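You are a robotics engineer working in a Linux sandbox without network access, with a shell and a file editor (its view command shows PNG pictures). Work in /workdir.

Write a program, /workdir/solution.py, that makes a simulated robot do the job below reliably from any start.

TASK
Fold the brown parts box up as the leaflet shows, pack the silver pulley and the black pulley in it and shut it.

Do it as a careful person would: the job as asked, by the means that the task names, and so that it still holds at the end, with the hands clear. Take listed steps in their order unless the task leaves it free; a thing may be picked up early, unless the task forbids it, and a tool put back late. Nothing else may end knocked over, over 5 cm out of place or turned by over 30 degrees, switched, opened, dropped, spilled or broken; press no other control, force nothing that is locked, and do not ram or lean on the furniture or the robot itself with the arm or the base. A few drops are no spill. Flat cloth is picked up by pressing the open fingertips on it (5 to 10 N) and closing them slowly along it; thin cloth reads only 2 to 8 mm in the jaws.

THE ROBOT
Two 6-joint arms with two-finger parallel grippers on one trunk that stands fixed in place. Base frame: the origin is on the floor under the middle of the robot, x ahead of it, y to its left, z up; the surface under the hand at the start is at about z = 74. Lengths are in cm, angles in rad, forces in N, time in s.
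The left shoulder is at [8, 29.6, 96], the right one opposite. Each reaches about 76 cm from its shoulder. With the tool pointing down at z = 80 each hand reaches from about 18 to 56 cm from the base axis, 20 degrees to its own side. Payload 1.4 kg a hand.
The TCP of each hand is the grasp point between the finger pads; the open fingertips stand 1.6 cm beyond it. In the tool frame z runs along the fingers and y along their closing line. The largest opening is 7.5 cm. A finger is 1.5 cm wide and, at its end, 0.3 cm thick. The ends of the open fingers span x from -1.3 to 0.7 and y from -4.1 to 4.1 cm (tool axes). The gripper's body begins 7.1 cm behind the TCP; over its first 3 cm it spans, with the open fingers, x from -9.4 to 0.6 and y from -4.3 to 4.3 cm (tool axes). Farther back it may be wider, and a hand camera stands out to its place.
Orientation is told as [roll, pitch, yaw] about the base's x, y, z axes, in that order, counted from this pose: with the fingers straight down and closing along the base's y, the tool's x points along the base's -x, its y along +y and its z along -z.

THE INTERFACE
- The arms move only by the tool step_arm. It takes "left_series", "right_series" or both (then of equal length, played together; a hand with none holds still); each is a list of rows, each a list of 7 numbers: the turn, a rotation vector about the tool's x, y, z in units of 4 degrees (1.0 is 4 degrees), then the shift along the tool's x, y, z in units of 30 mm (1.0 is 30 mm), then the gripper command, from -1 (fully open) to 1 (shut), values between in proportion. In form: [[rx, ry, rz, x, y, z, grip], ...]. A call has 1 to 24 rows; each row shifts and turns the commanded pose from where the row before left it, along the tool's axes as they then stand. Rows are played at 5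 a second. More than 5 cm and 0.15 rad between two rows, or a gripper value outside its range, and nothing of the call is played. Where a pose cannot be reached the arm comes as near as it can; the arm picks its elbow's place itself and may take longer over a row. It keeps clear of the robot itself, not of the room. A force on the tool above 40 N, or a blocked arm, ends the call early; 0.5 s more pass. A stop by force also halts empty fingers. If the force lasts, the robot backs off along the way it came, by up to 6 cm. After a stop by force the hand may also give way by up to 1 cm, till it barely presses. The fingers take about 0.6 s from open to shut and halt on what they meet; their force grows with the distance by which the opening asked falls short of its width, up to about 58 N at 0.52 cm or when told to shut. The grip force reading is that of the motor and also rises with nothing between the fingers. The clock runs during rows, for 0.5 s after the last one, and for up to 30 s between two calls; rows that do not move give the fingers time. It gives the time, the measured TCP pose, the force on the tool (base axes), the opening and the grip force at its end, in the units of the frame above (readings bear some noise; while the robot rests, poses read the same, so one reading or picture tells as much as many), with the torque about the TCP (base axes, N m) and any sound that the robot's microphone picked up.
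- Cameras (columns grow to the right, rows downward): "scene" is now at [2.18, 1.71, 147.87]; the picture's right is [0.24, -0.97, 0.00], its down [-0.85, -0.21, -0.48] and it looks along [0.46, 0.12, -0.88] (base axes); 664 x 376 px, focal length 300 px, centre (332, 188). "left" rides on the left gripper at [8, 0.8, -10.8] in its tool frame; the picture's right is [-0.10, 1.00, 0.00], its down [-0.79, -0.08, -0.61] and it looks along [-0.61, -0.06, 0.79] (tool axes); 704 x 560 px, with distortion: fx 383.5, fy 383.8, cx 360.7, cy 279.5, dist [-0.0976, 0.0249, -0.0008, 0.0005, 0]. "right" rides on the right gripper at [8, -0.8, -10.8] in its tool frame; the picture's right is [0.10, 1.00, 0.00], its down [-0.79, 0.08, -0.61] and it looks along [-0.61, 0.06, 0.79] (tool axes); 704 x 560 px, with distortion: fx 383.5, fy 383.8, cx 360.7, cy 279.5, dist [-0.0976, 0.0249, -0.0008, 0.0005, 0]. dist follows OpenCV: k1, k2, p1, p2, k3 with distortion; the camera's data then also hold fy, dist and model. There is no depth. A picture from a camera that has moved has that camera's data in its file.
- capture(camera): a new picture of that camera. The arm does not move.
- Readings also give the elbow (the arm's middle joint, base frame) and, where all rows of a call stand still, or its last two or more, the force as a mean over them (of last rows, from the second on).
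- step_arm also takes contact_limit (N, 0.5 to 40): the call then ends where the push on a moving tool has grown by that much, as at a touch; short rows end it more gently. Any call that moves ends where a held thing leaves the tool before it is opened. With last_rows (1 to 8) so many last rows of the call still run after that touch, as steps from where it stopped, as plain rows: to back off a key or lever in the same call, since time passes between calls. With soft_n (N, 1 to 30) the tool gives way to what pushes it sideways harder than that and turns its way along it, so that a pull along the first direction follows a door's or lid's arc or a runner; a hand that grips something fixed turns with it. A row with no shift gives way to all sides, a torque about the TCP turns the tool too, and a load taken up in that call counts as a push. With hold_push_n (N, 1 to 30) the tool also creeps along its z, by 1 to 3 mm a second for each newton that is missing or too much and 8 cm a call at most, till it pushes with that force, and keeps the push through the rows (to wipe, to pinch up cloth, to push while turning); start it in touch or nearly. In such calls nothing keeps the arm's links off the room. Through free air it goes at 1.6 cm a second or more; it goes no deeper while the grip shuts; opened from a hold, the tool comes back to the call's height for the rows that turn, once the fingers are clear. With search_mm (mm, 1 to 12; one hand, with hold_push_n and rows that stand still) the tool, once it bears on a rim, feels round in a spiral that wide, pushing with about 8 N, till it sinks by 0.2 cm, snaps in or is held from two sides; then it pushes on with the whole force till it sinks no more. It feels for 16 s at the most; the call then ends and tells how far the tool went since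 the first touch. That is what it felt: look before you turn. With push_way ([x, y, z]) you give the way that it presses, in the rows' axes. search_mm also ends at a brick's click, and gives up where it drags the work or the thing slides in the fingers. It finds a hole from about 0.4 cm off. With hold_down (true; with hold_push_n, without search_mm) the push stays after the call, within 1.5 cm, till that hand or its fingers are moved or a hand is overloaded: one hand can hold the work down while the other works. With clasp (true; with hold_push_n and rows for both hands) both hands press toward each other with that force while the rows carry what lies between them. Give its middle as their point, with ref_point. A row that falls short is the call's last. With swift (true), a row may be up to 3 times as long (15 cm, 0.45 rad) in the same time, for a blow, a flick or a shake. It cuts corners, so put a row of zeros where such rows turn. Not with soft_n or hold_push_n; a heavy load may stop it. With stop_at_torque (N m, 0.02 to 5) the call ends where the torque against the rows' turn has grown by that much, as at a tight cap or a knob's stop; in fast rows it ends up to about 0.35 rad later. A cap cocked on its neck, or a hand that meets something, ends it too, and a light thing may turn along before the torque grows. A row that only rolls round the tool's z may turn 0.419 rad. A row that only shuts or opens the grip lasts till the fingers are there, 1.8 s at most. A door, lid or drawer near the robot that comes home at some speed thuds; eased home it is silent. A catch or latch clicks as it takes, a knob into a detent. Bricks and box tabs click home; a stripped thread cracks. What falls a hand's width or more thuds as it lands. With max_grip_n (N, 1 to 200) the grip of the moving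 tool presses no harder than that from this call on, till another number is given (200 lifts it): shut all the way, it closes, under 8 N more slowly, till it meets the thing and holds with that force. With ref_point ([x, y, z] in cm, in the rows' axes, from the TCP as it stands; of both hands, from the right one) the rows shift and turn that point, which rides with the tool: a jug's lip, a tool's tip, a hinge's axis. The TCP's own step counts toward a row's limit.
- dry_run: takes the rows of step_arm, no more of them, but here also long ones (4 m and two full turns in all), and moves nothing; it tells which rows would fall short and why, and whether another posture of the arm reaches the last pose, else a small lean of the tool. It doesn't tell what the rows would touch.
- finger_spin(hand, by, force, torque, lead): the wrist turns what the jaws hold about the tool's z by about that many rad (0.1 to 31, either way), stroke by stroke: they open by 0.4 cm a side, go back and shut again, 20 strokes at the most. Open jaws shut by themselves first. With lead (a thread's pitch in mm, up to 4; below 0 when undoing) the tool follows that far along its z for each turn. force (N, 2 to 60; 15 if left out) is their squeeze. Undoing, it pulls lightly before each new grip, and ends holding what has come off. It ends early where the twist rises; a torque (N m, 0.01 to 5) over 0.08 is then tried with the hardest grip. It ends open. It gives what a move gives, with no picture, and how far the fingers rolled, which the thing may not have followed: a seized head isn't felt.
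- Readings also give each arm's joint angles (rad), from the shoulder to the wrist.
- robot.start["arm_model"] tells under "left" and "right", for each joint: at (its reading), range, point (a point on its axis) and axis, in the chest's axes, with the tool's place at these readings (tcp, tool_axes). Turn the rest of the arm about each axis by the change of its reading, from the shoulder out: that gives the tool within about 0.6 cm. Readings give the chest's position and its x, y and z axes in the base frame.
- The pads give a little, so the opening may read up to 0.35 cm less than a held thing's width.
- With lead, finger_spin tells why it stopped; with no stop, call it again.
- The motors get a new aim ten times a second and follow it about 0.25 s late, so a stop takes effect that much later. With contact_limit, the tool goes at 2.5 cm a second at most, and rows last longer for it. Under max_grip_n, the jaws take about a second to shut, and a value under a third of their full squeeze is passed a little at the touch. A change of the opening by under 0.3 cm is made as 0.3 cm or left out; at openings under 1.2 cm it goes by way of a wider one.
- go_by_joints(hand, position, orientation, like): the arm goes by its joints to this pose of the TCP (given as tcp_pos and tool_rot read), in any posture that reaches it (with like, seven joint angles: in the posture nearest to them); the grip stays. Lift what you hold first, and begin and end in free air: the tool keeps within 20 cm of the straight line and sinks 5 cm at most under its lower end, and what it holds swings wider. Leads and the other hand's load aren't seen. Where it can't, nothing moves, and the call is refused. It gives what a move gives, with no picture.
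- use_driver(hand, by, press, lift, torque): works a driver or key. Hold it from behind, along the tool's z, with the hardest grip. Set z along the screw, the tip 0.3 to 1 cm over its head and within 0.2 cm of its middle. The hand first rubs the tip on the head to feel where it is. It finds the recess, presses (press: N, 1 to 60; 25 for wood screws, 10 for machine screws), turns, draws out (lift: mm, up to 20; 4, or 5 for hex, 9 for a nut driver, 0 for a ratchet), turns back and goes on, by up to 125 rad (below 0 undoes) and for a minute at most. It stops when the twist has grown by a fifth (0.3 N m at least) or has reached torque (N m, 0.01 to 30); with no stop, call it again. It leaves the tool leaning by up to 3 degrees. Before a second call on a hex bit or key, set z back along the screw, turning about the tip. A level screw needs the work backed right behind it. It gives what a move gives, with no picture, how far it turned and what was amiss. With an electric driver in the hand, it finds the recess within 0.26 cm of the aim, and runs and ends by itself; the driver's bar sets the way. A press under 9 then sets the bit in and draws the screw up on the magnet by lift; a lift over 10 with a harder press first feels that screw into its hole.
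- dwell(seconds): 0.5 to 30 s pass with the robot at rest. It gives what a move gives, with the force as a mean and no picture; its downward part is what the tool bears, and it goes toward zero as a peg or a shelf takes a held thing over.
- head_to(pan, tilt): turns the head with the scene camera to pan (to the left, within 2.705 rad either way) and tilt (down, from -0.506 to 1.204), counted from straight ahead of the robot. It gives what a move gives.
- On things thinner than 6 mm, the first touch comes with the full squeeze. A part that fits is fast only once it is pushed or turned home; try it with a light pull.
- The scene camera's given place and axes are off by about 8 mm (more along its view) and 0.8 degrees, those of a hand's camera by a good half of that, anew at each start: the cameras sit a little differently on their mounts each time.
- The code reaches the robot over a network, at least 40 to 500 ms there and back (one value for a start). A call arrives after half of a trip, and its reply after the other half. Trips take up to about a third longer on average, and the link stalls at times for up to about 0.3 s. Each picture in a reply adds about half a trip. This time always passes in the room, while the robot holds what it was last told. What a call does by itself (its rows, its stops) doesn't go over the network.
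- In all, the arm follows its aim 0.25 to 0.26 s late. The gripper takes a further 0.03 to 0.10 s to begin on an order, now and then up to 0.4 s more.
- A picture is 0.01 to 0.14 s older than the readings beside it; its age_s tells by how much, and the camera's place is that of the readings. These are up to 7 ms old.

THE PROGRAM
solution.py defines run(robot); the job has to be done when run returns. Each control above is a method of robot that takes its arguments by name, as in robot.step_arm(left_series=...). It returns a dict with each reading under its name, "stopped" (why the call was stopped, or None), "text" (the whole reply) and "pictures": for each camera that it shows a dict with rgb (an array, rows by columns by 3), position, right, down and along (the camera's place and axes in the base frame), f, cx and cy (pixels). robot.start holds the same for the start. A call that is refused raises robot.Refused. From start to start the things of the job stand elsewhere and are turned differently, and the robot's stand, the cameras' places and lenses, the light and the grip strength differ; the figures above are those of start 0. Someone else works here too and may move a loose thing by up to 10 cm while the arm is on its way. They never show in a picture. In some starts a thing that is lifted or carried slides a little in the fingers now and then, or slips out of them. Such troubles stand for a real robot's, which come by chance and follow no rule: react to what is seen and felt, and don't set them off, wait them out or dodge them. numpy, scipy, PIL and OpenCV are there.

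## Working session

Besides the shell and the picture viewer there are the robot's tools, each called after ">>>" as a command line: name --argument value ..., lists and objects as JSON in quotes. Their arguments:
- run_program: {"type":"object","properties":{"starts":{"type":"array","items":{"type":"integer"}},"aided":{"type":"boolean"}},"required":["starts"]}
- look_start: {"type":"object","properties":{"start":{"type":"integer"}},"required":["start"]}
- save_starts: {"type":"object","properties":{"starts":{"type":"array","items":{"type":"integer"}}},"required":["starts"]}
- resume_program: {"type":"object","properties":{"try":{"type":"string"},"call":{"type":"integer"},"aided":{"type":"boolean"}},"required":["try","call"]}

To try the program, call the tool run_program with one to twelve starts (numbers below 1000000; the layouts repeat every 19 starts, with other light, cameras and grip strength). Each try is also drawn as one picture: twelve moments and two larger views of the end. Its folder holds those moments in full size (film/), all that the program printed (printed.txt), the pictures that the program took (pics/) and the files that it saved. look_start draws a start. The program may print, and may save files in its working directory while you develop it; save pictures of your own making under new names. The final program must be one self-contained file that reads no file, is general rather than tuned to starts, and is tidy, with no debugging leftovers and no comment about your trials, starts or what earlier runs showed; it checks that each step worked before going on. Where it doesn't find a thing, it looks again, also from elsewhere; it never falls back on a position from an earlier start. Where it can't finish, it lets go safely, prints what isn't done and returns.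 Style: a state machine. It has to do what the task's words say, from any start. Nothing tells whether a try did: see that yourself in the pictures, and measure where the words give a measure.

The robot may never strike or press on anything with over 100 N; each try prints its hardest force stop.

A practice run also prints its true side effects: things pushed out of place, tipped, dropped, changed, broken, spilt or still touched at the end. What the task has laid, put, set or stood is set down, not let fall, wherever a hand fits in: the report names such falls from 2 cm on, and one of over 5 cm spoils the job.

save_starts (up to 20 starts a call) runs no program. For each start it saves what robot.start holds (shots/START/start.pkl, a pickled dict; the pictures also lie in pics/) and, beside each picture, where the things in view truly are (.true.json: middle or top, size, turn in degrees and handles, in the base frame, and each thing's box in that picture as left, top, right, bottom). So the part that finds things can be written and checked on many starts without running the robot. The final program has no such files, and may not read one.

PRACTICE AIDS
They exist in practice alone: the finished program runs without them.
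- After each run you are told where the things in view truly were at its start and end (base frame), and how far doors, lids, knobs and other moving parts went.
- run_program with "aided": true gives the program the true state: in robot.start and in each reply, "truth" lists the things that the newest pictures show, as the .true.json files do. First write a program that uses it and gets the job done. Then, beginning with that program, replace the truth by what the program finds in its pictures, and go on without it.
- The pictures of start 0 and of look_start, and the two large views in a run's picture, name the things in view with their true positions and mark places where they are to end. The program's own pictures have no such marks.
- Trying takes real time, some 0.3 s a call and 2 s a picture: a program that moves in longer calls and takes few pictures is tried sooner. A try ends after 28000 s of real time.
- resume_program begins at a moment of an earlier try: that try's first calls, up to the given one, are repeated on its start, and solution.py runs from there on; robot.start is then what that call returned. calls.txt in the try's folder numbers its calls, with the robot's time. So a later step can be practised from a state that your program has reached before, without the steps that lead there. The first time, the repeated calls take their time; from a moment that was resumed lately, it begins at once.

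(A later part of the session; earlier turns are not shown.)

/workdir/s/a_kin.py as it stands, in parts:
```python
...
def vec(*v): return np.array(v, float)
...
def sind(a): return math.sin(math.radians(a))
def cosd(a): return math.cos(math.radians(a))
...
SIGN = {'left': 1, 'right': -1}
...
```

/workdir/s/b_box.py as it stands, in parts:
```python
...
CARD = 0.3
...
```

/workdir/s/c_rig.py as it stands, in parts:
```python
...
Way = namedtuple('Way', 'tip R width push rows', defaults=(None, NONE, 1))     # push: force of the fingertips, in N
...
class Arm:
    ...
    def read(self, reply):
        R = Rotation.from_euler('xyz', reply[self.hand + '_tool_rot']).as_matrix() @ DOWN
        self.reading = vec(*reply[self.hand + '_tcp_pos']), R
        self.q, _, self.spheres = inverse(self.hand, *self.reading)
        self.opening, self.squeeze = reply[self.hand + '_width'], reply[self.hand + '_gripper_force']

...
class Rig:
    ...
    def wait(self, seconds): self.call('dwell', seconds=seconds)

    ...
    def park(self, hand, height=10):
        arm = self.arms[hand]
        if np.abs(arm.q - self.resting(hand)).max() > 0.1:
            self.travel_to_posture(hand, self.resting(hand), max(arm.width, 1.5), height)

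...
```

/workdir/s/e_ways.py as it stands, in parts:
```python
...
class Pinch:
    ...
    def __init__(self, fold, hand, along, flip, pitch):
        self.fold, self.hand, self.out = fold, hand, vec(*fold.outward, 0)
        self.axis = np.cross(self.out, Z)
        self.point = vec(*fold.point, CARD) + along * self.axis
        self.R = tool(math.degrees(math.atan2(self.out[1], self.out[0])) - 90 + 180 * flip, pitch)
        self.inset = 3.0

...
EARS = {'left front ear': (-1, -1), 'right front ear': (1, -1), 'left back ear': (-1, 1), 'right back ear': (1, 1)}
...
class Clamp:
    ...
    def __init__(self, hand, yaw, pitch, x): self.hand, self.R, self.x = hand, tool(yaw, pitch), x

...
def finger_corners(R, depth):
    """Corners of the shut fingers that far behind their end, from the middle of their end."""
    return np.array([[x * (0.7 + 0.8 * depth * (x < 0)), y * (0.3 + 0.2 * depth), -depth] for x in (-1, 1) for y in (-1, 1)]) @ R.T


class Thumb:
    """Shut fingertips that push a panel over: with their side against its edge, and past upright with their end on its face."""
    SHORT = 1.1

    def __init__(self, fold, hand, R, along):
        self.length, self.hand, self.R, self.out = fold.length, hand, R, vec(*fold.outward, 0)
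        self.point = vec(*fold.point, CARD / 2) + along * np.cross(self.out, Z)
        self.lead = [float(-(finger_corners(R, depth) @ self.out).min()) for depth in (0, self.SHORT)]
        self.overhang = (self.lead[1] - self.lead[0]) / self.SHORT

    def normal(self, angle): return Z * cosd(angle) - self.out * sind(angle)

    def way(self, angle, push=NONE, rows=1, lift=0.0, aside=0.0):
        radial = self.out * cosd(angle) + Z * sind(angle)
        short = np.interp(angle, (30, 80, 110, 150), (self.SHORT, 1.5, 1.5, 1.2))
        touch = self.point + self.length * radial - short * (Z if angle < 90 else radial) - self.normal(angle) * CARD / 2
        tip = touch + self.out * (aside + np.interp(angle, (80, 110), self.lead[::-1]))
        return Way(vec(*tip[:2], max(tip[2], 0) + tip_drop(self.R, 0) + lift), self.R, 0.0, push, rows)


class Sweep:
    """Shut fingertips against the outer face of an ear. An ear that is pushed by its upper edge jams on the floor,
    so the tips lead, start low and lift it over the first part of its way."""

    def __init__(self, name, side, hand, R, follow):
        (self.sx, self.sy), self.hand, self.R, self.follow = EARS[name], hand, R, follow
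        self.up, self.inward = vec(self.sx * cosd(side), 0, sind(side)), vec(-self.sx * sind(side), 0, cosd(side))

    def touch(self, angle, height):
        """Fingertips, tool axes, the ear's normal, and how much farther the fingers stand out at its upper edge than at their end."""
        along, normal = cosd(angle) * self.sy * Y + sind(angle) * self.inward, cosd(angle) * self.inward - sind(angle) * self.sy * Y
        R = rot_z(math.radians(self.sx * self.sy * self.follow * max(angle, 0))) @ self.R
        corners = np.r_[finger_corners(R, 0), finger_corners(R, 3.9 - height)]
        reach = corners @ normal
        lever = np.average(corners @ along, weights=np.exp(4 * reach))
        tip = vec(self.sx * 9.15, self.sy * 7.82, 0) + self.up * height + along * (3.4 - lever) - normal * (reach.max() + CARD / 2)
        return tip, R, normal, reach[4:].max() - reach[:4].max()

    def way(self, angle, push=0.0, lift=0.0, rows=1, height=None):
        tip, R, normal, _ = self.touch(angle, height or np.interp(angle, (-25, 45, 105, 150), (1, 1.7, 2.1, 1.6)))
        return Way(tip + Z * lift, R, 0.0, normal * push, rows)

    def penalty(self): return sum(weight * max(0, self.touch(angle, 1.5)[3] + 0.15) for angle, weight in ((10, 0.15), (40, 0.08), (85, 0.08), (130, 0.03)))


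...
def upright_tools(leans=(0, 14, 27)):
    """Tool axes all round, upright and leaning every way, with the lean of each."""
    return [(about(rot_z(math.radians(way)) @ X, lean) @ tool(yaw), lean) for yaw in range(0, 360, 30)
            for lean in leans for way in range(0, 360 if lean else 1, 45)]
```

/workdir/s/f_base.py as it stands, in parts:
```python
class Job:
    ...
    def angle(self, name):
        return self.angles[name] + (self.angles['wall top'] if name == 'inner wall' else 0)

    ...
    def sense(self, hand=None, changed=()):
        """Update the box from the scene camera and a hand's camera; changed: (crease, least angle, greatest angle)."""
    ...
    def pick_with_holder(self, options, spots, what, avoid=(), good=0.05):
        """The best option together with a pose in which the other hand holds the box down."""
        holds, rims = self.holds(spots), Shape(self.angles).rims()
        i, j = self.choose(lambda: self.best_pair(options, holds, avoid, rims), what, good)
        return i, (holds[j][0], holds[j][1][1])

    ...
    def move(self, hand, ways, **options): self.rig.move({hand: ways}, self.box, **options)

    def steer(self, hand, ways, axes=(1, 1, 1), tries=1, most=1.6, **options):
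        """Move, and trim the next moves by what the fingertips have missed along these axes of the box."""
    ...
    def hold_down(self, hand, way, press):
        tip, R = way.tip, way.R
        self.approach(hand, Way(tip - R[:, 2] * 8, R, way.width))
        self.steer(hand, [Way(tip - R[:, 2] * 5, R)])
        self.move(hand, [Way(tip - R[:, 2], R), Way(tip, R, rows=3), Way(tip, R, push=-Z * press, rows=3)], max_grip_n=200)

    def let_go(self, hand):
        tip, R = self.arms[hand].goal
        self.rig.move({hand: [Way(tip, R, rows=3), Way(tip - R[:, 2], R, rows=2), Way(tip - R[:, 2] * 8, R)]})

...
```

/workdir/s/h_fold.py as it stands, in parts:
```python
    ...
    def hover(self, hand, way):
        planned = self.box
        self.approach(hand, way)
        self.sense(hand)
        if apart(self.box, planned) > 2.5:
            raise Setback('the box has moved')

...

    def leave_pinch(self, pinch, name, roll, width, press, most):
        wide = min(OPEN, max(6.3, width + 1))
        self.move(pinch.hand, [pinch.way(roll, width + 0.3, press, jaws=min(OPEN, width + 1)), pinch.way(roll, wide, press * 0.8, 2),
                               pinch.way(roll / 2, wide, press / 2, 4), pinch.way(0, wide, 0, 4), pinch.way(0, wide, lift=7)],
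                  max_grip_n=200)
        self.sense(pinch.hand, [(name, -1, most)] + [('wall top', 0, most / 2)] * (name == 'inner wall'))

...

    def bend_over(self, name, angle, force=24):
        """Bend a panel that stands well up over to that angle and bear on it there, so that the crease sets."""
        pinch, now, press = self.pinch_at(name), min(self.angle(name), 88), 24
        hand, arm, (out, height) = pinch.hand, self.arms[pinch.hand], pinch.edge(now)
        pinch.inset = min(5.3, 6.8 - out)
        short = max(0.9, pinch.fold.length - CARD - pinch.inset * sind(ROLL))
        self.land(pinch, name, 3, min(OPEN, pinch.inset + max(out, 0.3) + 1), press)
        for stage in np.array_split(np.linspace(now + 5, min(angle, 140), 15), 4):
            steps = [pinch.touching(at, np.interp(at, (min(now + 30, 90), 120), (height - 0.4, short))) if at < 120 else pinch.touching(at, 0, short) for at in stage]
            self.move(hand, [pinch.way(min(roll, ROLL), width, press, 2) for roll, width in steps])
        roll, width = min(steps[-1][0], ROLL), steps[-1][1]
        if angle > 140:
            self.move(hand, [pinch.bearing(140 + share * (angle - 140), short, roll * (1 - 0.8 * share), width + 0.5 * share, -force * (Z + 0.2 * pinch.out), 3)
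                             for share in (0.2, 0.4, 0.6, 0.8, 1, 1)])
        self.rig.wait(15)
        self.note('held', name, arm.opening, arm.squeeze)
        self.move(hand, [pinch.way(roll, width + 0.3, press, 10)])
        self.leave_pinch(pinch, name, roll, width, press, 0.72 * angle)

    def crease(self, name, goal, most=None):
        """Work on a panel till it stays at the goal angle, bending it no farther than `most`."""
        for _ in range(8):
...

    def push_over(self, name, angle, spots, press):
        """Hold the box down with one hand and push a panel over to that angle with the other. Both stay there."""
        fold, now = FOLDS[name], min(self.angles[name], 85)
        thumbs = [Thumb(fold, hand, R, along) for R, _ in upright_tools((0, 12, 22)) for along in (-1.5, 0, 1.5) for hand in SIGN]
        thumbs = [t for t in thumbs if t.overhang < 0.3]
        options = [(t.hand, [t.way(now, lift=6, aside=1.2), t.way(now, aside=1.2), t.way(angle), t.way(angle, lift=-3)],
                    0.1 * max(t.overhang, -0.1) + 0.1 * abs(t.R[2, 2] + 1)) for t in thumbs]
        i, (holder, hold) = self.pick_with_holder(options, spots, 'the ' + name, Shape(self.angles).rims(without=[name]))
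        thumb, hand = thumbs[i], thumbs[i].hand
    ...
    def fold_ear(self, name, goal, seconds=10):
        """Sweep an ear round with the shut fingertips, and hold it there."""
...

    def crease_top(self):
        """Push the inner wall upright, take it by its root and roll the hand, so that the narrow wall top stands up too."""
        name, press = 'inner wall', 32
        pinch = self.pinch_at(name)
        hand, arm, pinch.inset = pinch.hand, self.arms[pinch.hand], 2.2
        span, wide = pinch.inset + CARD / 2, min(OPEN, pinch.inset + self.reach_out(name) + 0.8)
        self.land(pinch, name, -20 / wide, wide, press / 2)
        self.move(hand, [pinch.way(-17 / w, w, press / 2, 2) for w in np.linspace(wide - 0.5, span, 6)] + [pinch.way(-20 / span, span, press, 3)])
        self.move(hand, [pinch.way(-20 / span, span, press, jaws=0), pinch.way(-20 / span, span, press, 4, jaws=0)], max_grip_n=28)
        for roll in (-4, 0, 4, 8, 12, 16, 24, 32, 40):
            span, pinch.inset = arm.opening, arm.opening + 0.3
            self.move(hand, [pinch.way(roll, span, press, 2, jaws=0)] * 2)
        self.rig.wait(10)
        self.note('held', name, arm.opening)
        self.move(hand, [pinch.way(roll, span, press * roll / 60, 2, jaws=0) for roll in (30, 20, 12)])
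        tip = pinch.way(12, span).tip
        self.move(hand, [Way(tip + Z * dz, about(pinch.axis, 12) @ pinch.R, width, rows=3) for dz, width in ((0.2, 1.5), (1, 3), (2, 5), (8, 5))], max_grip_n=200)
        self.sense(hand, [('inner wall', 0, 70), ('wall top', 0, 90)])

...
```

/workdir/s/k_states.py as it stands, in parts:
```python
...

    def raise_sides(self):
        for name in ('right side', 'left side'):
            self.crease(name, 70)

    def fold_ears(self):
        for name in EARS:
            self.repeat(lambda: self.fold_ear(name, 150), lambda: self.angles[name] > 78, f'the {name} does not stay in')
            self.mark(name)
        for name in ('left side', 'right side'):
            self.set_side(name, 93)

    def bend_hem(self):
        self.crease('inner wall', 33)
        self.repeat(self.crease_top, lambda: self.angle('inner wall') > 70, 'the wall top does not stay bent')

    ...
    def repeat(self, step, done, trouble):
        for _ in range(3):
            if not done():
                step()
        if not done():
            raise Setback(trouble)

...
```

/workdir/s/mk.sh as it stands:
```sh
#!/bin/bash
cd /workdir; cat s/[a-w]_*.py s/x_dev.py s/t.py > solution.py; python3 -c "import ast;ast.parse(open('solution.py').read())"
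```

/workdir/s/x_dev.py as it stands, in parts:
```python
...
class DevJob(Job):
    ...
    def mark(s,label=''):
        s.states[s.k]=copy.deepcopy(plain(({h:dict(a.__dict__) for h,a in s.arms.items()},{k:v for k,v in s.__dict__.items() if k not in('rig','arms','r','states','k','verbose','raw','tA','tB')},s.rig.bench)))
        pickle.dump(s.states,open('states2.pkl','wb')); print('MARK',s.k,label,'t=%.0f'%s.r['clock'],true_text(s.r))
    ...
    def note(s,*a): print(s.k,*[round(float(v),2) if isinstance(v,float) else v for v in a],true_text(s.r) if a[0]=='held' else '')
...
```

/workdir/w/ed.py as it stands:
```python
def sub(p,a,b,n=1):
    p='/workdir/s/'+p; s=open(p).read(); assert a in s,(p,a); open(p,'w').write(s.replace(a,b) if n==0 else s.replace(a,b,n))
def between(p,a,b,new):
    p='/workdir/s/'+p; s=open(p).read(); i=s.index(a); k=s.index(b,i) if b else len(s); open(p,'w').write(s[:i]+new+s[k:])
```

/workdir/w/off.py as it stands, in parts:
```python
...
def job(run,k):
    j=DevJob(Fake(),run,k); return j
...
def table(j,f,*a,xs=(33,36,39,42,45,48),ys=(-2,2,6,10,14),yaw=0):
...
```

```bash
cd /workdir && cat > /tmp/e.py <<'E'
exec(open('/workdir/w/ed.py').read())
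sub('h_fold.py',"        if angle > 140:\n","        if angle > 140 and short < 1:\n")
sub('h_fold.py',"        self.move(hand, [pinch.way(roll, width + 0.3, press, 10)])\n        self.leave_pinch(pinch, name, roll, width, press, 0.72 * angle)\n",
"""        self.move(hand, [pinch.way(roll, width + 0.3, press, 10)])
        ears = [ear for ear in EARS if 'side' in name and ear.startswith(name[:4]) and short < 1]
        self.angles.update(dict.fromkeys(ears, -22))
        self.leave_pinch(pinch, name, roll, width, press, 0.72 * angle, [(ear, -50, 5) for ear in ears])
""")
sub('h_fold.py',"def leave_pinch(self, pinch, name, roll, width, press, most):","def leave_pinch(self, pinch, name, roll, width, press, most, also=()):")
sub('h_fold.py',"[(name, -1, most)] + [('wall top', 0, most / 2)] * (name == 'inner wall'))","[(name, -1, most), *also] + [('wall top', 0, most / 2)] * (name == 'inner wall'))")
sub('h_fold.py',"force=24):","force=23):")
between('h_fold.py',"    def push_over(","    def crease_top(",'''    def fold_ear(self, name, goal=150):
        """Sweep an ear round with the shut fingertips and hold it there. Its side wall is leant out before,
        so that the ear clears the floor, and is set upright again once both its ears are in."""
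        side, start = name.split()[0] + ' side', min(self.angles[name], 60) - (25 if self.angles[name] < 20 else 35)
        last = all(self.angles[ear] > 60 for ear in EARS if ear != name and ear.startswith(name[:4]))
        sweeps = [Sweep(name, hand, R, follow) for hand in SIGN for R, _ in upright_tools((0, 14, 25)) for follow in (0, 0.3, 0.6)]
        options = [(s.hand, [s.way(start, lift=6)] + [s.way(a) for a in (start, 20, 80, goal)], s.penalty()) for s in sweeps]
        i, (holder, hold) = self.pick_with_holder(options, [(x, y) for x in (-4, 4) for y in (-12, -4, 4, 14, 22)], 'the ' + name)
        sweep, hand, way = sweeps[i], sweeps[i].hand, sweeps[i].way
        self.note('ear', hand, holder, hold.tip, sweep.R[:, 2], sweep.R[:, 0], sweep.follow, options[i][2])
        self.rig.park(hand)
        self.hold_down(holder, hold, 12)
        self.hover(hand, way(start, lift=6))
        self.steer(hand, [sweep.at_side(120, 1, lift=3.5), sweep.at_side(120, 1, rows=4)], max_grip_n=200)
        self.steer(hand, [sweep.at_side(95, 1, rows=3)])
        self.move(hand, [sweep.at_side(66, 1, 0.7, rows=6), sweep.at_side(66, 1, 0.7, rows=2)])
        self.move(hand, [sweep.at_side(105, 1, rows=3), sweep.at_side(105, 1, lift=3.5), way(start, lift=5)])
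        self.steer(hand, [way(start, rows=5)])
        for stage in np.array_split(np.linspace(start, goal, 30), 5):
            self.steer(hand, [way(a, 0.7) for a in stage], axes=(0.5, 0.5, 0.5))
        self.move(hand, [way(goal, 0.7, rows=2)])
        self.rig.wait(10)
        self.note('held', name)
        self.move(hand, [way(a, height=1.2) for a in np.linspace(goal, 45, 10)] + [way(45, lift=5)])
        if last:
            self.steer(hand, [sweep.at_side(50, -1, lift=4), sweep.at_side(50, -1, rows=4)])
            self.steer(hand, [sweep.at_side(80, -1, rows=4)])
            self.move(hand, [sweep.at_side(98, -1, 2, rows=5), sweep.at_side(98, -1, 2, rows=4)])
            self.move(hand, [sweep.at_side(65, -1, rows=4), sweep.at_side(65, -1, lift=4), way(45, lift=6)])
        self.let_go(holder)
        self.angles[side] = 89 if last else 80
        self.sense(hand, [(name, -50, 115), (side, 65, 98)])

''')
between('e_ways.py',"class Thumb:","class Sweep:","")
between('e_ways.py',"    def __init__(self, name, side, hand, R, follow):","    def touch(self",'''    def __init__(self, name, hand, R, follow):
        (self.sx, self.sy), self.hand, self.R, self.follow = EARS[name], hand, R, follow
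        self.up, self.inward = self.side_axes(80)

    def side_axes(self, side): return vec(self.sx * cosd(side), 0, sind(side)), vec(-self.sx * sind(side), 0, cosd(side))

    def at_side(self, side, face, push=0.0, lift=0.0, rows=1):
        """Fingertips on the inner (1) or outer (-1) face of the ear's side wall, with the wall at that angle."""
        up, inward = self.side_axes(side)
        reach = (np.r_[finger_corners(self.R, 0), finger_corners(self.R, 1.2)] @ inward * -face).max()
        return Way(vec(self.sx * 9.15, self.sy * 5.5, CARD / 2 + lift) + up * 2.6 + inward * face * (reach + CARD / 2), self.R, 0.0, -inward * face * push, rows)

''')
between('k_states.py',"    def raise_sides(self):","    def bend_hem(self):",'''    def raise_sides(self):
        for name in ('right side', 'left side'):
            self.crease(name, 85, 155)

    def fold_ears(self):
        for name in EARS:
            self.repeat(lambda: self.fold_ear(name), lambda: self.angles[name] > 76, f'the {name} does not stay in')
            self.mark(name)

''')
E
python3 /tmp/e.py && cat > s/t.py <<'E'
def run(robot):
    j=DevJob(robot,'142_start7',265); j.verbose=False
    j.angles.update({'right front ear':-25,'right back ear':-25})
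    j.raise_sides(); j.mark('sides'); j.verbose=True
    j.fold_ears(); j.mark('ears')
E
sh s/mk.sh && cat > w/e.py <<'E'
exec(open('/workdir/w/off.py').read())
j=job('142_start7',265); j.angles.update({'left side':90,**dict.fromkeys(EARS,-25)})
for n in EARS: table(j,'fold_ear',n,xs=(34,37,40,43,46),ys=(2,8),yaw=0)
E
cd w && python3 e.py
```

```text
fold_ear ('left front ear',) yaw 0
2 [ -inf -0.23 -0.08 -0.    0.06]
8 [ -inf -0.25 -0.17  0.04  0.  ]
fold_ear ('right front ear',) yaw 0
2 [ 0.2   0.15  0.15  0.12 -0.01]
8 [ 0.15  0.15  0.12 -0.01 -0.04]
fold_ear ('left back ear',) yaw 0
2 [-0.82 -0.15 -0.01  0.03  0.1 ]
8 [-0.82 -0.11  0.09  0.07  0.12]
fold_ear ('right back ear',) yaw 0
2 [ 0.2   0.15  0.12  0.11 -0.01]
8 [ 0.19  0.15  0.15  0.12 -0.01]
```

>>> resume_program --try "142_start7" --call 265 --aided true

```text
start 7: the program ran to its end; ended at 1079 s after 177 calls; force stops 0; side effects: none; picture: runs/143_start7/film.png
truly, at the start (base frame, cm): brown parts box middle [42.1, 16.7, 74.1], turned 5.0 degrees; silver pulley middle [63.1, -7.9, 75.3], turned -171.0 degrees; brown parts box inside top [42.1, 16.8, 74.3], turned 5.0 degrees; black pulley middle [42.4, -9.2, 75.3], turned -85.0 degrees; brown parts box left back ear middle [30.3, 25.7, 74.1], turned to 0.0 degrees (shut 90.0, open 0.0); brown parts box left side middle [31.1, 15.7, 74.1], turned to 0.0 degrees (shut 90.0, open 0.0); brown parts box back wall middle [41.3, 26.8, 74.1], turned to -0.0 degrees (shut 90.0, open 0.0); brown parts box left lid wing middle [30.3, 35.7, 74.1], turned to 0.0 degrees (shut 90.0, open 0.0); brown parts box lid middle [40.5, 36.3, 74.1], turned to 0.0 degrees (shut 90.0, open 0.0); brown parts box left front ear middle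 [32.0, 5.5, 74.1], turned to 0.0 degrees (shut 90.0, open 0.0); brown parts box front wall middle [43.0, 6.6, 74.1], turned to -0.0 degrees (shut 90.0, open 0.0); brown parts box right back ear middle [52.3, 27.6, 74.1], turned to 0.0 degrees (shut 90.0, open 0.0); brown parts box wall top middle [43.2, 4.3, 74.1], turned to 0.0 degrees (shut 90.0, open 0.0); brown parts box right side middle [53.2, 17.6, 74.1], turned to 0.0 degrees (shut 90.0, open 0.0); brown parts box inner wall middle [43.4, 2.1, 74.1], turned to 0.0 degrees (shut 90.0, open 0.0); brown parts box right lid wing middle [50.6, 37.4, 74.1], turned to 0.0 degrees (shut 90.0, open 0.0)
truly, at the end (base frame, cm): brown parts box middle [42.6, 8.6, 74.2], turned 3.0 degrees; silver pulley middle [48.7, -24.8, 75.3], turned 176.0 degrees; brown parts box inside top [42.5, 8.8, 74.3], turned 3.0 degrees; black pulley middle [36.5, -24.9, 75.3], turned -84.0 degrees; brown parts box right back ear middle [49.0, 16.7, 76.0], turned to 89.3 degrees (shut 90.0, open 0.0); brown parts box left front ear middle [36.2, 0.3, 76.1], turned to 86.9 degrees (shut 90.0, open 0.0); brown parts box wall top middle [43.1, -3.8, 74.2], turned to 0.2 degrees (shut 90.0, open 0.0); brown parts box front wall middle [43.0, -1.5, 74.2], turned to 0.1 degrees (shut 90.0, open 0.0); brown parts box inner wall middle [43.2, -6.1, 74.2], turned to 0.1 degrees (shut 90.0, open 0.0); brown parts box back wall middle [42.1, 18.7, 74.2], turned to -0.0 degrees (shut 90.0, open 0.0); brown parts box right lid wing middle [51.8, 29.0, 74.2], turned to 0.1 degrees (shut 90.0, open 0.0); brown parts box right side middle [51.6, 9.0, 76.1], turned to 92.3 degrees (shut 90.0, open 0.0); brown parts box right front ear middle [49.6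, 1.1, 76.0], turned to 91.3 degrees (shut 90.0, open 0.0); brown parts box lid middle [41.6, 28.3, 74.1], turned to 0.0 degrees (shut 90.0, open 0.0); brown parts box left side middle [33.4, 8.1, 76.1], turned to 89.0 degrees (shut 90.0, open 0.0); brown parts box left back ear middle [35.2, 16.1, 76.1], turned to 89.0 degrees (shut 90.0, open 0.0)
truly, parts that move: brown parts box left back ear turns from 90 (shut) to 0 (open) degrees: 0 at the start, -31.6 to 149.4 on the way, 89 at the end; brown parts box left side turns from 90 (shut) to 0 (open) degrees: 0 at the start, 0 to 148.9 on the way, 89 at the end; brown parts box back wall turns from 90 (shut) to 0 (open) degrees: -0 at the start, -0.8 to 2.2 on the way, -0 at the end; brown parts box left lid wing turns from 90 (shut) to 0 (open) degrees: 0 at the start, 0 to 0.1 on the way, 0.1 at the end; brown parts box lid turns from 90 (shut) to 0 (open) degrees: 0 at the start, -0.1 to 0 on the way, 0 at the end; brown parts box left front ear turns from 90 (shut) to 0 (open) degrees: 0 at the start, -30.9 to 146.3 on the way, 86.9 at the end; brown parts box front wall turns from 90 (shut) to 0 (open) degrees: -0 at the start, -0 to 0.9 on the way, 0.1 at the end; brown parts box right back ear turns from 90 (shut) to 0 (open) degrees: 0 at the start, -30.9 to 149.6 on the way, 89.3 at the end
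```

```bash
cd /workdir && W=190 w/lg 143 | sed 's/ \[[-0-9. ]*\] w[0-9./]* g[0-9.]*//'
```

```text
== /workdir/runs/143_start7
265 pinch left side left [-9.15  4.    0.3 ] -12.0 
275 held left side 3.96 2.5 LS=149 RS=92 LFE=-31 RFE=-31 LBE=-32 RBE=-31 B(44.3,10.7,74.1,11.0,0)
  see 279 left [-0.41 -1.18 -0.07] 329/0.59 344/0.74 LS=90 LFE=-11 LBE=-16 BAD LFE -11 true -15
MARK 279 left side t=676 LS=89 RS=92 LFE=-15 RFE=-31 LBE=-16 B(44.3,10.7,74.2,11.0,0)
MARK 279 sides t=676 LS=89 RS=92 LFE=-15 RFE=-31 LBE=-16 B(44.3,10.7,74.2,11.0,0)
279 relocate the left front ear 0.03 [46.12  9.44 11.03] 0.1 
279 drag 1 False 0.22 {'left': array([0. , 0. , 0.3])} 
  282 l to [0.  0.  5.3] err [ 0.15 -0.11  0.32] F [-0.  1.  1.] LS=89 RS=92 LFE=-15 RFE=-31 LBE=-16 B(44.3,10.7,74.2,11.0,0)
  283 l to [0.  0.  0.3] err [ 0.12  0.17 -0.34] F [-2.  1. 10.] LS=89 RS=92 LFE=-15 RFE=-31 LBE=-16 B(44.3,10.7,74.1,11.0,0)
  284 l to [ 1.96 -0.38  0.3 ] err [ 0.11  0.1  -0.36] F [-8.  5. 12.] LS=89 RS=92 LFE=-15 RFE=-31 LBE=-16 B(46.0,10.5,74.1,12.0,0)
  285 l to [ 1.96 -0.38  0.3 ] err [ 0.13 -0.08 -0.21] F [ 2. -1.  5.] LS=89 RS=92 LFE=-15 RFE=-31 LBE=-16 B(46.2,10.5,74.1,12.0,0)
  see 288 None [-0.27 -0.83  0.  ] 492/0.74
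MARK 288 dragged t=703 LS=89 LBE=-16 RBE=-31 B(46.2,10.5,74.2,12.0,0)
288 ear right left [-4.  14.   0.3] [ 0.3   0.3  -0.91] [-0.52  0.85  0.11] 0 0.12 
  290 l to [-4.  14.   5.3] err [0.18 0.03 0.15] F [ 1. -0.  1.] LS=89 RS=92 LFE=-15 LBE=-16 RBE=-31 B(46.2,10.5,74.2,12.0,0)
  291 l to [-4.  14.   0.3] err [-0.01  0.16 -0.33] F [-1.  2. 10.] LS=89 RS=92 LFE=-15 LBE=-16 RBE=-31 B(46.2,10.5,74.1,12.0,0)
  see 296 right [-0.28 -0.97 -0.19] 351/0.56 393/0.61
  297 r to [-6.45 -5.5   1.59] err [0.07 0.11 0.31] F [-0.  0.  2.] LS=89 LFE=-15 LBE=-16 RBE=-31 B(46.2,10.5,74.2,12.0,0)
  298 r to [-7.55 -5.5   2.62] err [-0.02 -0.32 -0.49] F [-2. -1.  0.] LS=89 LFE=-15 LBE=-16 RBE=-31 B(46.2,10.5,74.1,12.0,0)
  299 r to [-9.46 -5.5   2.86] err [-0.05 -0.06 -0.21] F [ 1. -1. -1.] LS=70 LFE=-15 LBE=-15 RBE=-31 B(46.2,10.5,74.2,12.0,0)
  300 r to [-13.2   -7.37   5.3 ] err [ 0.01 -0.08 -0.09] F [ 3.  1. -1.] LS=72 LFE=-15 LBE=-15 RBE=-31 B(46.2,10.5,74.1,12.0,0)
  301 r to [-13.2   -7.37   0.3 ] err [0.07 0.22 0.45] F [ 1. -1.  2.] LS=72 LFE=-15 LBE=-15 RBE=-31 B(46.2,10.5,74.1,12.0,0)
  302 r to [-11.48  -8.35   0.82] err [0.15 0.2  0.12] F [-3. -1.  2.] LS=82 LFE=-3 LBE=-15 RBE=-31 B(46.2,10.5,74.1,12.0,0)
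  303 r to [ -7.98 -10.83   1.82] err [-0.7   0.21 -0.27] F [-4.  0.  0.] LS=87 LFE=24 LBE=-15 RBE=-31 B(46.2,10.5,74.2,12.0,0)
  304 r to [-6.22 -9.69  2.43] err [-0.64 -0.34 -0.33] F [-1. -2.  0.] LS=90 LFE=59 LBE=-15 RBE=-31 B(46.2,10.5,74.3,12.0,1)
  305 r to [-5.97 -7.33  2.62] err [ 0.17 -0.14  0.02] F [-3. -2.  0.] LS=86 LFE=109 LBE=-15 RBE=-31 B(46.2,10.5,74.1,12.0,0)
  306 r to [-6.58 -4.96  2.08] err [ 0.09 -0.1   0.12] F [-0.  0.  1.] LS=84 LFE=145 LBE=-15 RBE=-31 B(46.2,10.5,74.1,12.0,0)
  307 r to [-6.58 -4.96  2.08] err [ 0.11 -0.08  0.1 ] F [ 1. -1.  2.] LS=84 LFE=145 LBE=-15 RBE=-31 B(46.2,10.5,74.1,12.0,0)
308 held left front ear LS=84 LFE=146 LBE=-15 RBE=-31 B(46.2,10.5,74.1,12.0,0)
  see 312 right [-0.25 -1.19 -0.31] 326/0.60 425/0.65 LFE=98 LS=84 BAD LFE 98 true 87
MARK 312 left front ear t=754 LS=83 LFE=87 RFE=-31 LBE=-15 RBE=-31 B(46.2,10.5,74.2,12.0,0)
312 relocate the right front ear -inf [41.5  5.   0. ] 0.1 
312 drag 1 True 0.2 {'right': array([-3. , -2. ,  0.6]), 'left': array([ 0. , 20. ,  0.3])} 
  316 r to [-4.83 -3.06  5.13] err [-0.11 -0.26 -0.2 ] F [-0.  0. -0.] LS=83 RS=92 LFE=87 RFE=-31 LBE=-15 RBE=-31 B(46.2,10.5,74.2,12.0,0)
  317 r to [-3.  -2.   0.6] err [-0.56 -0.03 -0.46] F [3. 2. 9.] LS=83 RS=92 LFE=87 RFE=-31 LBE=-15 RBE=-31 B(46.2,10.5,74.1,12.0,0)
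  319 l to [ 0.  20.   5.3] err [0.33 0.03 0.34] F [-2. -1.  1.] LS=83 RS=92 LFE=87 LBE=-15 RBE=-31 B(46.2,10.5,74.1,12.0,0)
  320 l to [ 0.  20.   0.3] err [-0.12  0.15 -0.35] F [ 1.  0. 11.] LS=83 RS=92 LFE=87 LBE=-15 RBE=-31 B(46.2,10.5,74.1,12.0,0)
  321 l to [-1.46 16.34  0.3 ] err [-0.55 -0.05 -0.35] F [1. 5. 9.] LS=83 RS=92 LFE=87 LBE=-15 RBE=-31 B(42.6,6.7,74.1,4.0,0)
  321 r to [-8.82 -4.62  0.6 ] err [-0.96 -0.27 -0.43] F [ 1. -0. 15.] LS=83 RS=92 LFE=87 LBE=-15 RBE=-31 B(42.6,6.7,74.1,4.0,0)
  322 l to [-1.46 16.34  0.3 ] err [-0.44  0.17 -0.29] F [-1. -0.  6.] LS=83 RS=92 LFE=87 LBE=-15 RBE=-31 B(42.5,6.7,74.1,4.0,0)
  322 r to [-8.82 -4.62  0.6 ] err [-0.57 -0.33 -0.25] F [-2. -3.  6.] LS=83 RS=92 LFE=87 LBE=-15 RBE=-31 B(42.5,6.7,74.1,4.0,0)
  see 327 None [-0.15 -0.9   0.  ] 518/0.67
MARK 327 dragged t=799 LS=83 LBE=-15 RBE=-31 B(42.5,6.7,74.2,4.0,0)
327 drag 1 True 0.22 {'right': array([-3. , -2. ,  0.3]), 'left': array([ 0. , 20. ,  0.3])} 
  330 r to [-3.  -2.   5.3] err [0.16 0.08 0.46] F [ 4.  4. -1.] LS=83 RS=92 LFE=87 RFE=-31 LBE=-15 RBE=-31 B(42.5,6.7,74.2,4.0,0)
  331 r to [-3.  -2.   0.3] err [-0.39 -0.05 -0.56] F [-3. -2. 11.] LS=83 RS=92 LFE=87 RFE=-31 LBE=-15 RBE=-31 B(42.5,6.7,74.1,4.0,0)
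  333 l to [ 0.  20.   5.3] err [ 0.33 -0.01  0.2 ] F [1. 0. 2.] LS=83 RS=92 LFE=87 LBE=-15 B(42.5,6.7,74.1,4.0,0)
  334 l to [ 0.  20.   0.3] err [-0.09  0.09 -0.33] F [ 1. -0. 10.] LS=83 RS=92 LFE=87 LBE=-15 B(42.5,6.7,74.1,4.0,0)
  335 l to [ 0.3  19.24  0.3 ] err [-0.27  0.14 -0.34] F [1. 2. 9.] LS=83 RS=92 LFE=87 LBE=-15 B(42.2,6.3,74.1,2.0,0)
  335 r to [-4.09 -2.52  0.3 ] err [-0.07  0.19 -0.51] F [ 4.  4. 11.] LS=83 RS=92 LFE=87 LBE=-15 B(42.2,6.3,74.1,2.0,0)
  336 l to [ 0.3  19.24  0.3 ] err [-0.24  0.26 -0.28] F [-1.  1.  5.] LS=83 RS=92 LFE=87 LBE=-15 B(42.2,6.3,74.2,2.0,0)
  336 r to [-4.09 -2.52  0.3 ] err [ 0.24  0.14 -0.28] F [2. 1. 5.] LS=83 RS=92 LFE=87 LBE=-15 B(42.2,6.3,74.2,2.0,0)
  see 342 None [-0.16 -0.9   0.  ] 516/0.68
MARK 342 dragged t=834 LS=83 LBE=-15 RBE=-31 B(42.2,6.3,74.2,2.0,0)
342 relocate the right front ear -0.01 [41.5  5.   0. ] 0.11 
342 relocate the right front ear -0.01 [41.5  5.   0. ] 0.11 
342 ear right left [-4.  14.   0.3] [ 0.3   0.3  -0.91] [-0.85  0.52 -0.11] 0 0.23 
  344 l to [-4.  14.   5.3] err [ 0.19 -0.05  0.04] F [ 0. -0.  0.] LS=83 RS=92 LFE=87 LBE=-15 RBE=-31 B(42.2,6.3,74.2,2.0,0)
  345 l to [-4.  14.   0.3] err [-0.05  0.1  -0.3 ] F [ 1.  0. 10.] LS=83 RS=92 LFE=87 LBE=-15 RBE=-31 B(42.2,6.3,74.1,2.0,0)
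  see 349 right [-0.02 -1.13 -0.63] 131/0.54 456/0.62
  350 r to [ 6.11 -5.5   1.4 ] err [ 0.22 -0.03  0.41] F [-2. -2.  1.] LS=83 RS=92 LFE=87 RFE=-31 LBE=-15 RBE=-31 B(42.2,6.3,74.2,2.0,0)
  351 r to [ 7.37 -5.5   2.6 ] err [-0.21  0.18 -0.1 ] F [-6. -3.  1.] LS=83 RS=92 LFE=87 RFE=-31 LBE=-15 RBE=-31 B(42.2,6.3,74.2,2.0,0)
  352 r to [ 9.54 -5.5   2.82] err [-0.75 -0.05 -0.23] F [-4. -1.  1.] LS=83 RS=79 LFE=87 RFE=-30 LBE=-15 RBE=-31 B(42.2,6.3,74.2,2.0,0)
  353 r to [12.88 -7.32  5.36] err [-0.07 -0.04 -0.07] F [-6. -2.  0.] LS=83 RS=79 RFE=-30 LBE=-15 RBE=-31 B(42.2,6.3,74.2,2.0,0)
  354 r to [12.88 -7.32  0.36] err [0.06 0.06 0.17] F [-2. -0.  1.] LS=83 RS=79 RFE=-30 LBE=-15 RBE=-31 B(42.2,6.3,74.2,2.0,0)
  355 r to [12.87 -9.73  0.39] err [-0.01  0.11 -0.32] F [3. 1. 1.] LS=83 RS=80 RFE=-9 LBE=-15 RBE=-31 B(42.2,6.3,74.2,2.0,0)
  356 r to [ 10.04 -10.65   1.33] err [-0.39 -0.   -0.63] F [ 3.  2. -1.] LS=83 RS=84 RFE=24 LBE=-15 RBE=-31 B(42.2,6.3,74.2,2.0,0)
  357 r to [ 7.46 -9.9   2.15] err [ 0.24 -0.18 -0.14] F [ 4.  0. -1.] LS=83 RS=91 LFE=87 RFE=47 LBE=-15 RBE=-31 BW=2 B(42.2,6.3,74.4,2.0,2)
  358 r to [ 6.57 -7.52  2.56] err [ 0.18 -0.49 -0.1 ] F [-1. -1.  0.] LS=83 RS=88 LFE=87 RFE=96 LBE=-15 RBE=-31 BW=2 B(42.2,6.3,74.5,2.0,2)
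  359 r to [ 6.72 -4.41  2.05] err [ 0.15 -0.24  0.29] F [-1. -1.  2.] LS=83 RS=86 LFE=87 RFE=152 LBE=-15 RBE=-31 B(42.2,6.3,74.2,2.0,0)
  360 r to [ 6.72 -4.41  2.05] err [ 0.13 -0.09  0.18] F [-2. -2.  1.] LS=83 RS=86 LFE=87 RFE=153 LBE=-15 RBE=-31 B(42.2,6.3,74.2,2.0,0)
361 held right front ear LS=83 RS=86 LFE=87 RFE=153 LBE=-15 RBE=-31 B(42.2,6.3,74.2,2.0,0)
  see 365 right [-0.06 -1.29 -0.43] 192/0.56 420/0.62 RFE=94 RS=86 BAD LFE 82 true 87
MARK 365 right front ear t=887 LS=83 RS=86 LFE=87 RFE=91 LBE=-15 RBE=-31 B(42.2,6.3,74.2,2.0,0)
365 relocate the left back ear -0.0 [47.5  8.   0. ] 0.13 
365 drag 1 False 0.22 {'left': array([0. , 3. , 0.3])} 
  369 l to [0.  3.  5.3] err [ 0.29 -0.15  0.24] F [-1.  1.  0.] LS=83 RS=86 LFE=87 RFE=91 LBE=-15 RBE=-31 B(42.2,6.3,74.2,2.0,0)
  370 l to [0.  3.  0.3] err [-0.16 -0.   -0.27] F [ 3. -1.  9.] LS=83 RS=86 LFE=87 RFE=91 LBE=-15 RBE=-31 B(42.2,6.3,74.1,2.0,0)
  371 l to [5.53 5.8  0.3 ] err [ 0.1   0.12 -0.35] F [-7. -1. 10.] LS=83 RS=86 LFE=87 RFE=91 LBE=-15 RBE=-31 B(47.0,8.7,74.1,3.0,0)
  372 l to [5.53 5.8  0.3 ] err [ 0.08 -0.01 -0.26] F [-1.  2.  4.] LS=83 RS=86 LFE=87 RFE=91 LBE=-15 RBE=-31 B(47.1,8.7,74.1,3.0,0)
  see 375 None [-0.14 -0.89  0.  ] 481/0.74
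MARK 375 dragged t=918 LS=83 LBE=-15 RBE=-31 B(47.1,8.7,74.2,3.0,0)
375 ear left right [  4.   -12.     0.47] [ 0.42 -0.   -0.91] [-0.45 -0.87 -0.21] 0.3 0.11 
  377 r to [  3.4  -13.05   5.32] err [-0.02 -0.24  0.21] F [-1. -1.  0.] LS=83 RS=86 LFE=87 RFE=91 LBE=-15 RBE=-31 B(47.1,8.7,74.2,3.0,0)
  378 r to [  4.   -12.     0.47] err [-0.49 -0.15 -0.85] F [ 1.  1. 10.] LS=83 RS=86 LFE=87 RFE=91 LBE=-15 RBE=-31 B(47.1,8.7,74.2,3.0,0)
  see 381 left [-0.05 -0.53  0.  ] 368/0.58 324/0.69 BAD RFE 98 true 91
  382 l to [-6.46  5.5   1.6 ] err [ 0.19 -0.21  0.08] F [-2.  0.  1.] LS=83 RS=86 RFE=91 LBE=-15 RBE=-31 B(47.1,8.7,74.2,3.0,0)
  383 l to [-7.47  5.5   2.61] err [ 0.04  0.18 -0.23] F [ 3. -2. -2.] LS=83 RS=86 RFE=91 LBE=-15 RBE=-31 B(47.1,8.7,74.2,3.0,0)
  384 l to [-9.3   5.5   2.93] err [-0.1  -0.01 -0.12] F [ 3. -1. -1.] LS=67 RS=86 RFE=91 LBE=-15 RBE=-31 B(47.1,8.7,74.2,3.0,0)
  385 l to [-12.87   8.1    5.36] err [-0.22 -0.13 -0.03] F [ 2. -1.  0.] LS=72 RS=86 RFE=91 LBE=-15 RBE=-31 B(47.1,8.7,74.2,3.0,0)
  386 l to [-12.87   8.1    0.36] err [-0.11 -0.14  0.28] F [-1. -0.  1.] LS=72 RS=86 RFE=91 LBE=-15 RBE=-31 B(47.1,8.7,74.2,3.0,0)
  387 l to [-11.23   9.15   0.84] err [ 0.34 -0.12  0.11] F [-1.  0. -0.] LS=79 RS=86 RFE=91 LBE=-7 RBE=-31 B(47.1,8.7,74.2,3.0,0)
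  388 l to [-8.51 10.28  1.72] err [-0.43 -0.17 -0.16] F [-4.  0.  1.] LS=88 RS=86 RFE=91 LBE=19 RBE=-31 B(47.1,8.7,74.2,3.0,0)
  389 l to [-6.    9.69  2.46] err [-0.74  0.33 -0.4 ] F [-3.  0. -1.] LS=88 RS=86 RFE=91 LBE=52 RBE=-31 B(47.1,8.7,74.2,3.0,0)
  390 l to [-5.72  7.28  2.67] err [-0.13  0.38 -0.09] F [-2.  1.  0.] LS=86 RS=86 RFE=91 LBE=99 RBE=-31 B(47.1,8.7,74.2,3.0,0)
  391 l to [-6.82  5.1   2.04] err [0.13 0.14 0.13] F [-1.  1.  0.] LS=86 RS=86 RFE=91 LBE=147 RBE=-31 B(47.1,8.7,74.2,3.0,0)
  392 l to [-6.82  5.1   2.04] err [0.08 0.05 0.13] F [0. 1. 0.] LS=85 RS=86 RFE=91 LBE=149 RBE=-31 B(47.1,8.7,74.2,3.0,0)
393 held left back ear LS=85 RS=86 RFE=91 LBE=149 RBE=-31 B(47.1,8.7,74.2,3.0,0)
  395 l to [-12.13   5.5    1.04] err [ 0.43 -0.19  0.2 ] F [1. 0. 2.] LS=85 RS=86 RFE=91 LBE=89 RBE=-31 B(47.1,8.7,74.2,3.0,0)
  396 l to [-10.68   5.5    2.52] err [-0.28  0.12 -0.43] F [-2.  0. -0.] LS=85 RS=86 RFE=91 LBE=89 RBE=-31 B(47.1,8.7,74.2,3.0,0)
  397 l to [-9.44  5.5   2.82] err [ 0.02 -0.03  0.11] F [-2. -0.  1.] LS=92 RS=86 RFE=91 LBE=89 RBE=-31 B(47.1,8.7,74.2,3.0,0)
  see 401 left [ 0.16 -0.59 -0.06] 416/0.57 420/0.61 LBE=88 LS=91 BAD RFE 98 true 91
MARK 401 left back ear t=976 LS=89 RS=86 RFE=91 LBE=89 RBE=-31 B(47.1,8.7,74.2,3.0,0)
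401 relocate the right back ear -0.01 [41.5  8.   0. ] 0.1 
401 drag 1 True 0.2 {'right': array([ 0. , -3. ,  0.6]), 'left': array([ 0. , 20. ,  0.3])} 
  405 r to [ 0.   -5.11  5.13] err [-0.1  -0.23  0.14] F [-6. -2.  0.] LS=89 RS=86 RFE=91 LBE=89 RBE=-31 B(47.1,8.7,74.2,3.0,0)
  406 r to [-0.  -3.   0.6] err [-0.23 -0.4  -0.69] F [-3. -1. 10.] LS=89 RS=86 RFE=91 LBE=89 RBE=-31 B(47.1,8.7,74.1,3.0,0)
  408 l to [-0.  20.   5.3] err [ 0.15 -0.06  0.36] F [ 0. -0.  1.] LS=89 RS=86 RFE=91 LBE=89 B(47.1,8.7,74.1,3.0,0)
  409 l to [-0.  20.   0.3] err [ 0.03  0.   -0.42] F [ 1.  1. 10.] LS=89 RS=86 RFE=91 LBE=89 B(47.1,8.7,74.1,3.0,0)
  410 l to [-4.76 20.12  0.3 ] err [-0.28  0.13 -0.35] F [ 5. -2. 10.] LS=89 RS=86 RFE=91 LBE=89 B(42.7,8.6,74.1,2.0,0)
  410 r to [-5.99 -2.84  0.6 ] err [-0.65 -0.38 -0.54] F [ 4.  2. 10.] LS=89 RS=86 RFE=91 LBE=89 B(42.7,8.6,74.1,2.0,0)
  411 l to [-4.76 20.12  0.3 ] err [-0.02  0.06 -0.3 ] F [-3.  2.  6.] LS=89 RS=86 RFE=91 LBE=89 B(42.7,8.6,74.1,2.0,0)
  411 r to [-5.99 -2.84  0.6 ] err [-0.26 -0.52 -0.39] F [-3. -2.  6.] LS=89 RS=86 RFE=91 LBE=89 B(42.7,8.6,74.1,2.0,0)
  see 416 None [-0.12 -0.9   0.  ] 499/0.70
MARK 416 dragged t=1020 LS=89 LBE=89 RBE=-31 B(42.7,8.6,74.2,2.0,0)
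416 ear left right [ -4.  -12.    0.3] [-0.   -0.42 -0.91] [-0.5  -0.78  0.37] 0 0.1 
  418 r to [ -4.  -12.    5.3] err [ 0.2  -0.09  0.28] F [-0. -0.  1.] LS=89 RS=86 RFE=91 LBE=89 RBE=-31 B(42.7,8.6,74.2,2.0,0)
  419 r to [ -4.  -12.    0.3] err [-0.59 -0.31 -0.61] F [-2. -1. 11.] LS=89 RS=86 RFE=91 LBE=89 RBE=-31 B(42.7,8.6,74.2,2.0,0)
  see 422 left [-0.12 -0.72 -0.43] 187/0.46 456/0.61 BAD RFE 99 true 91
  423 l to [6.49 5.5  1.62] err [ 0.28 -0.07  0.26] F [ 3. -0. -0.] LS=89 RS=86 RFE=91 RBE=-31 B(42.7,8.6,74.2,2.0,0)
  424 l to [7.43 5.5  2.61] err [-0.1  -0.08 -0.15] F [-2.  1.  1.] LS=89 RS=86 RFE=91 RBE=-31 B(42.7,8.6,74.2,2.0,0)
  425 l to [9.21 5.5  2.97] err [-0.54  0.01 -0.22] F [-3. -1. -0.] LS=89 RS=71 RFE=91 RBE=-31 B(42.7,8.6,74.3,2.0,1)
  426 l to [11.71  5.59  5.56] err [-0.11  0.05 -0.04] F [-6.  0.  1.] LS=89 RS=75 RFE=91 RBE=-30 B(42.7,8.6,74.2,2.0,0)
  427 l to [11.71  5.59  0.56] err [-0.08 -0.08  0.03] F [-0.  1.  0.] LS=89 RS=75 RFE=91 RBE=-30 B(42.7,8.6,74.2,2.0,0)
  428 l to [12.16  9.8   0.53] err [-0.15 -0.13  0.03] F [-0. -0.  1.] LS=89 RS=80 RFE=91 RBE=-19 B(42.7,8.6,74.1,2.0,0)
  429 l to [ 9.51 10.64  1.43] err [-0.27 -0.2  -0.49] F [ 5. -0. -1.] LS=89 RS=86 RFE=91 RBE=20 B(42.7,8.6,74.2,2.0,0)
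  430 l to [6.92 9.97 2.25] err [ 0.42  0.22 -0.12] F [ 2.  2. -0.] LS=89 RS=86 RFE=91 RBE=53 B(42.7,8.6,74.2,2.0,0)
  431 l to [6.42 7.64 2.59] err [-0.03  0.25 -0.22] F [ 4.  1. -2.] LS=89 RS=85 RFE=91 RBE=101 B(42.7,8.6,74.2,2.0,0)
  432 l to [6.99 4.51 2.01] err [0.2  0.3  0.26] F [-6.  1.  1.] LS=89 RS=83 RFE=91 RBE=148 B(42.7,8.6,74.2,2.0,0)
  433 l to [6.99 4.51 2.01] err [0.2  0.15 0.28] F [-1.  1.  1.] LS=89 RS=83 RFE=91 RBE=150 B(42.7,8.6,74.2,2.0,0)
434 held right back ear LS=89 RS=83 RFE=91 RBE=150 B(42.7,8.6,74.2,2.0,0)
  436 l to [12.02  5.5   1.13] err [0.16 0.01 0.36] F [-2.  0.  1.] LS=89 RS=83 RFE=91 RBE=89 B(42.7,8.6,74.2,2.0,0)
  437 l to [10.75  5.5   2.51] err [-0.16  0.05 -0.5 ] F [ 2.  0. -1.] LS=89 RS=83 RFE=91 RBE=89 B(42.7,8.6,74.2,2.0,0)
  438 l to [9.57 5.5  2.83] err [ 0.01  0.09 -0.38] F [ 4.  1. -1.] LS=89 RS=92 RFE=91 RBE=89 B(42.6,8.6,74.2,3.0,0)
  see 442 left [-0.03 -0.53 -0.36] 147/0.51 461/0.57 RBE=93 RS=92 BAD RBE 93 true 89
MARK 442 right back ear t=1079 LS=89 RS=92 RFE=91 LBE=89 RBE=89 B(42.6,8.6,74.2,3.0,0)
MARK 442 ears t=1079 LS=89 RS=92 RFE=91 LBE=89 RBE=89 B(42.6,8.6,74.2,3.0,0)
```

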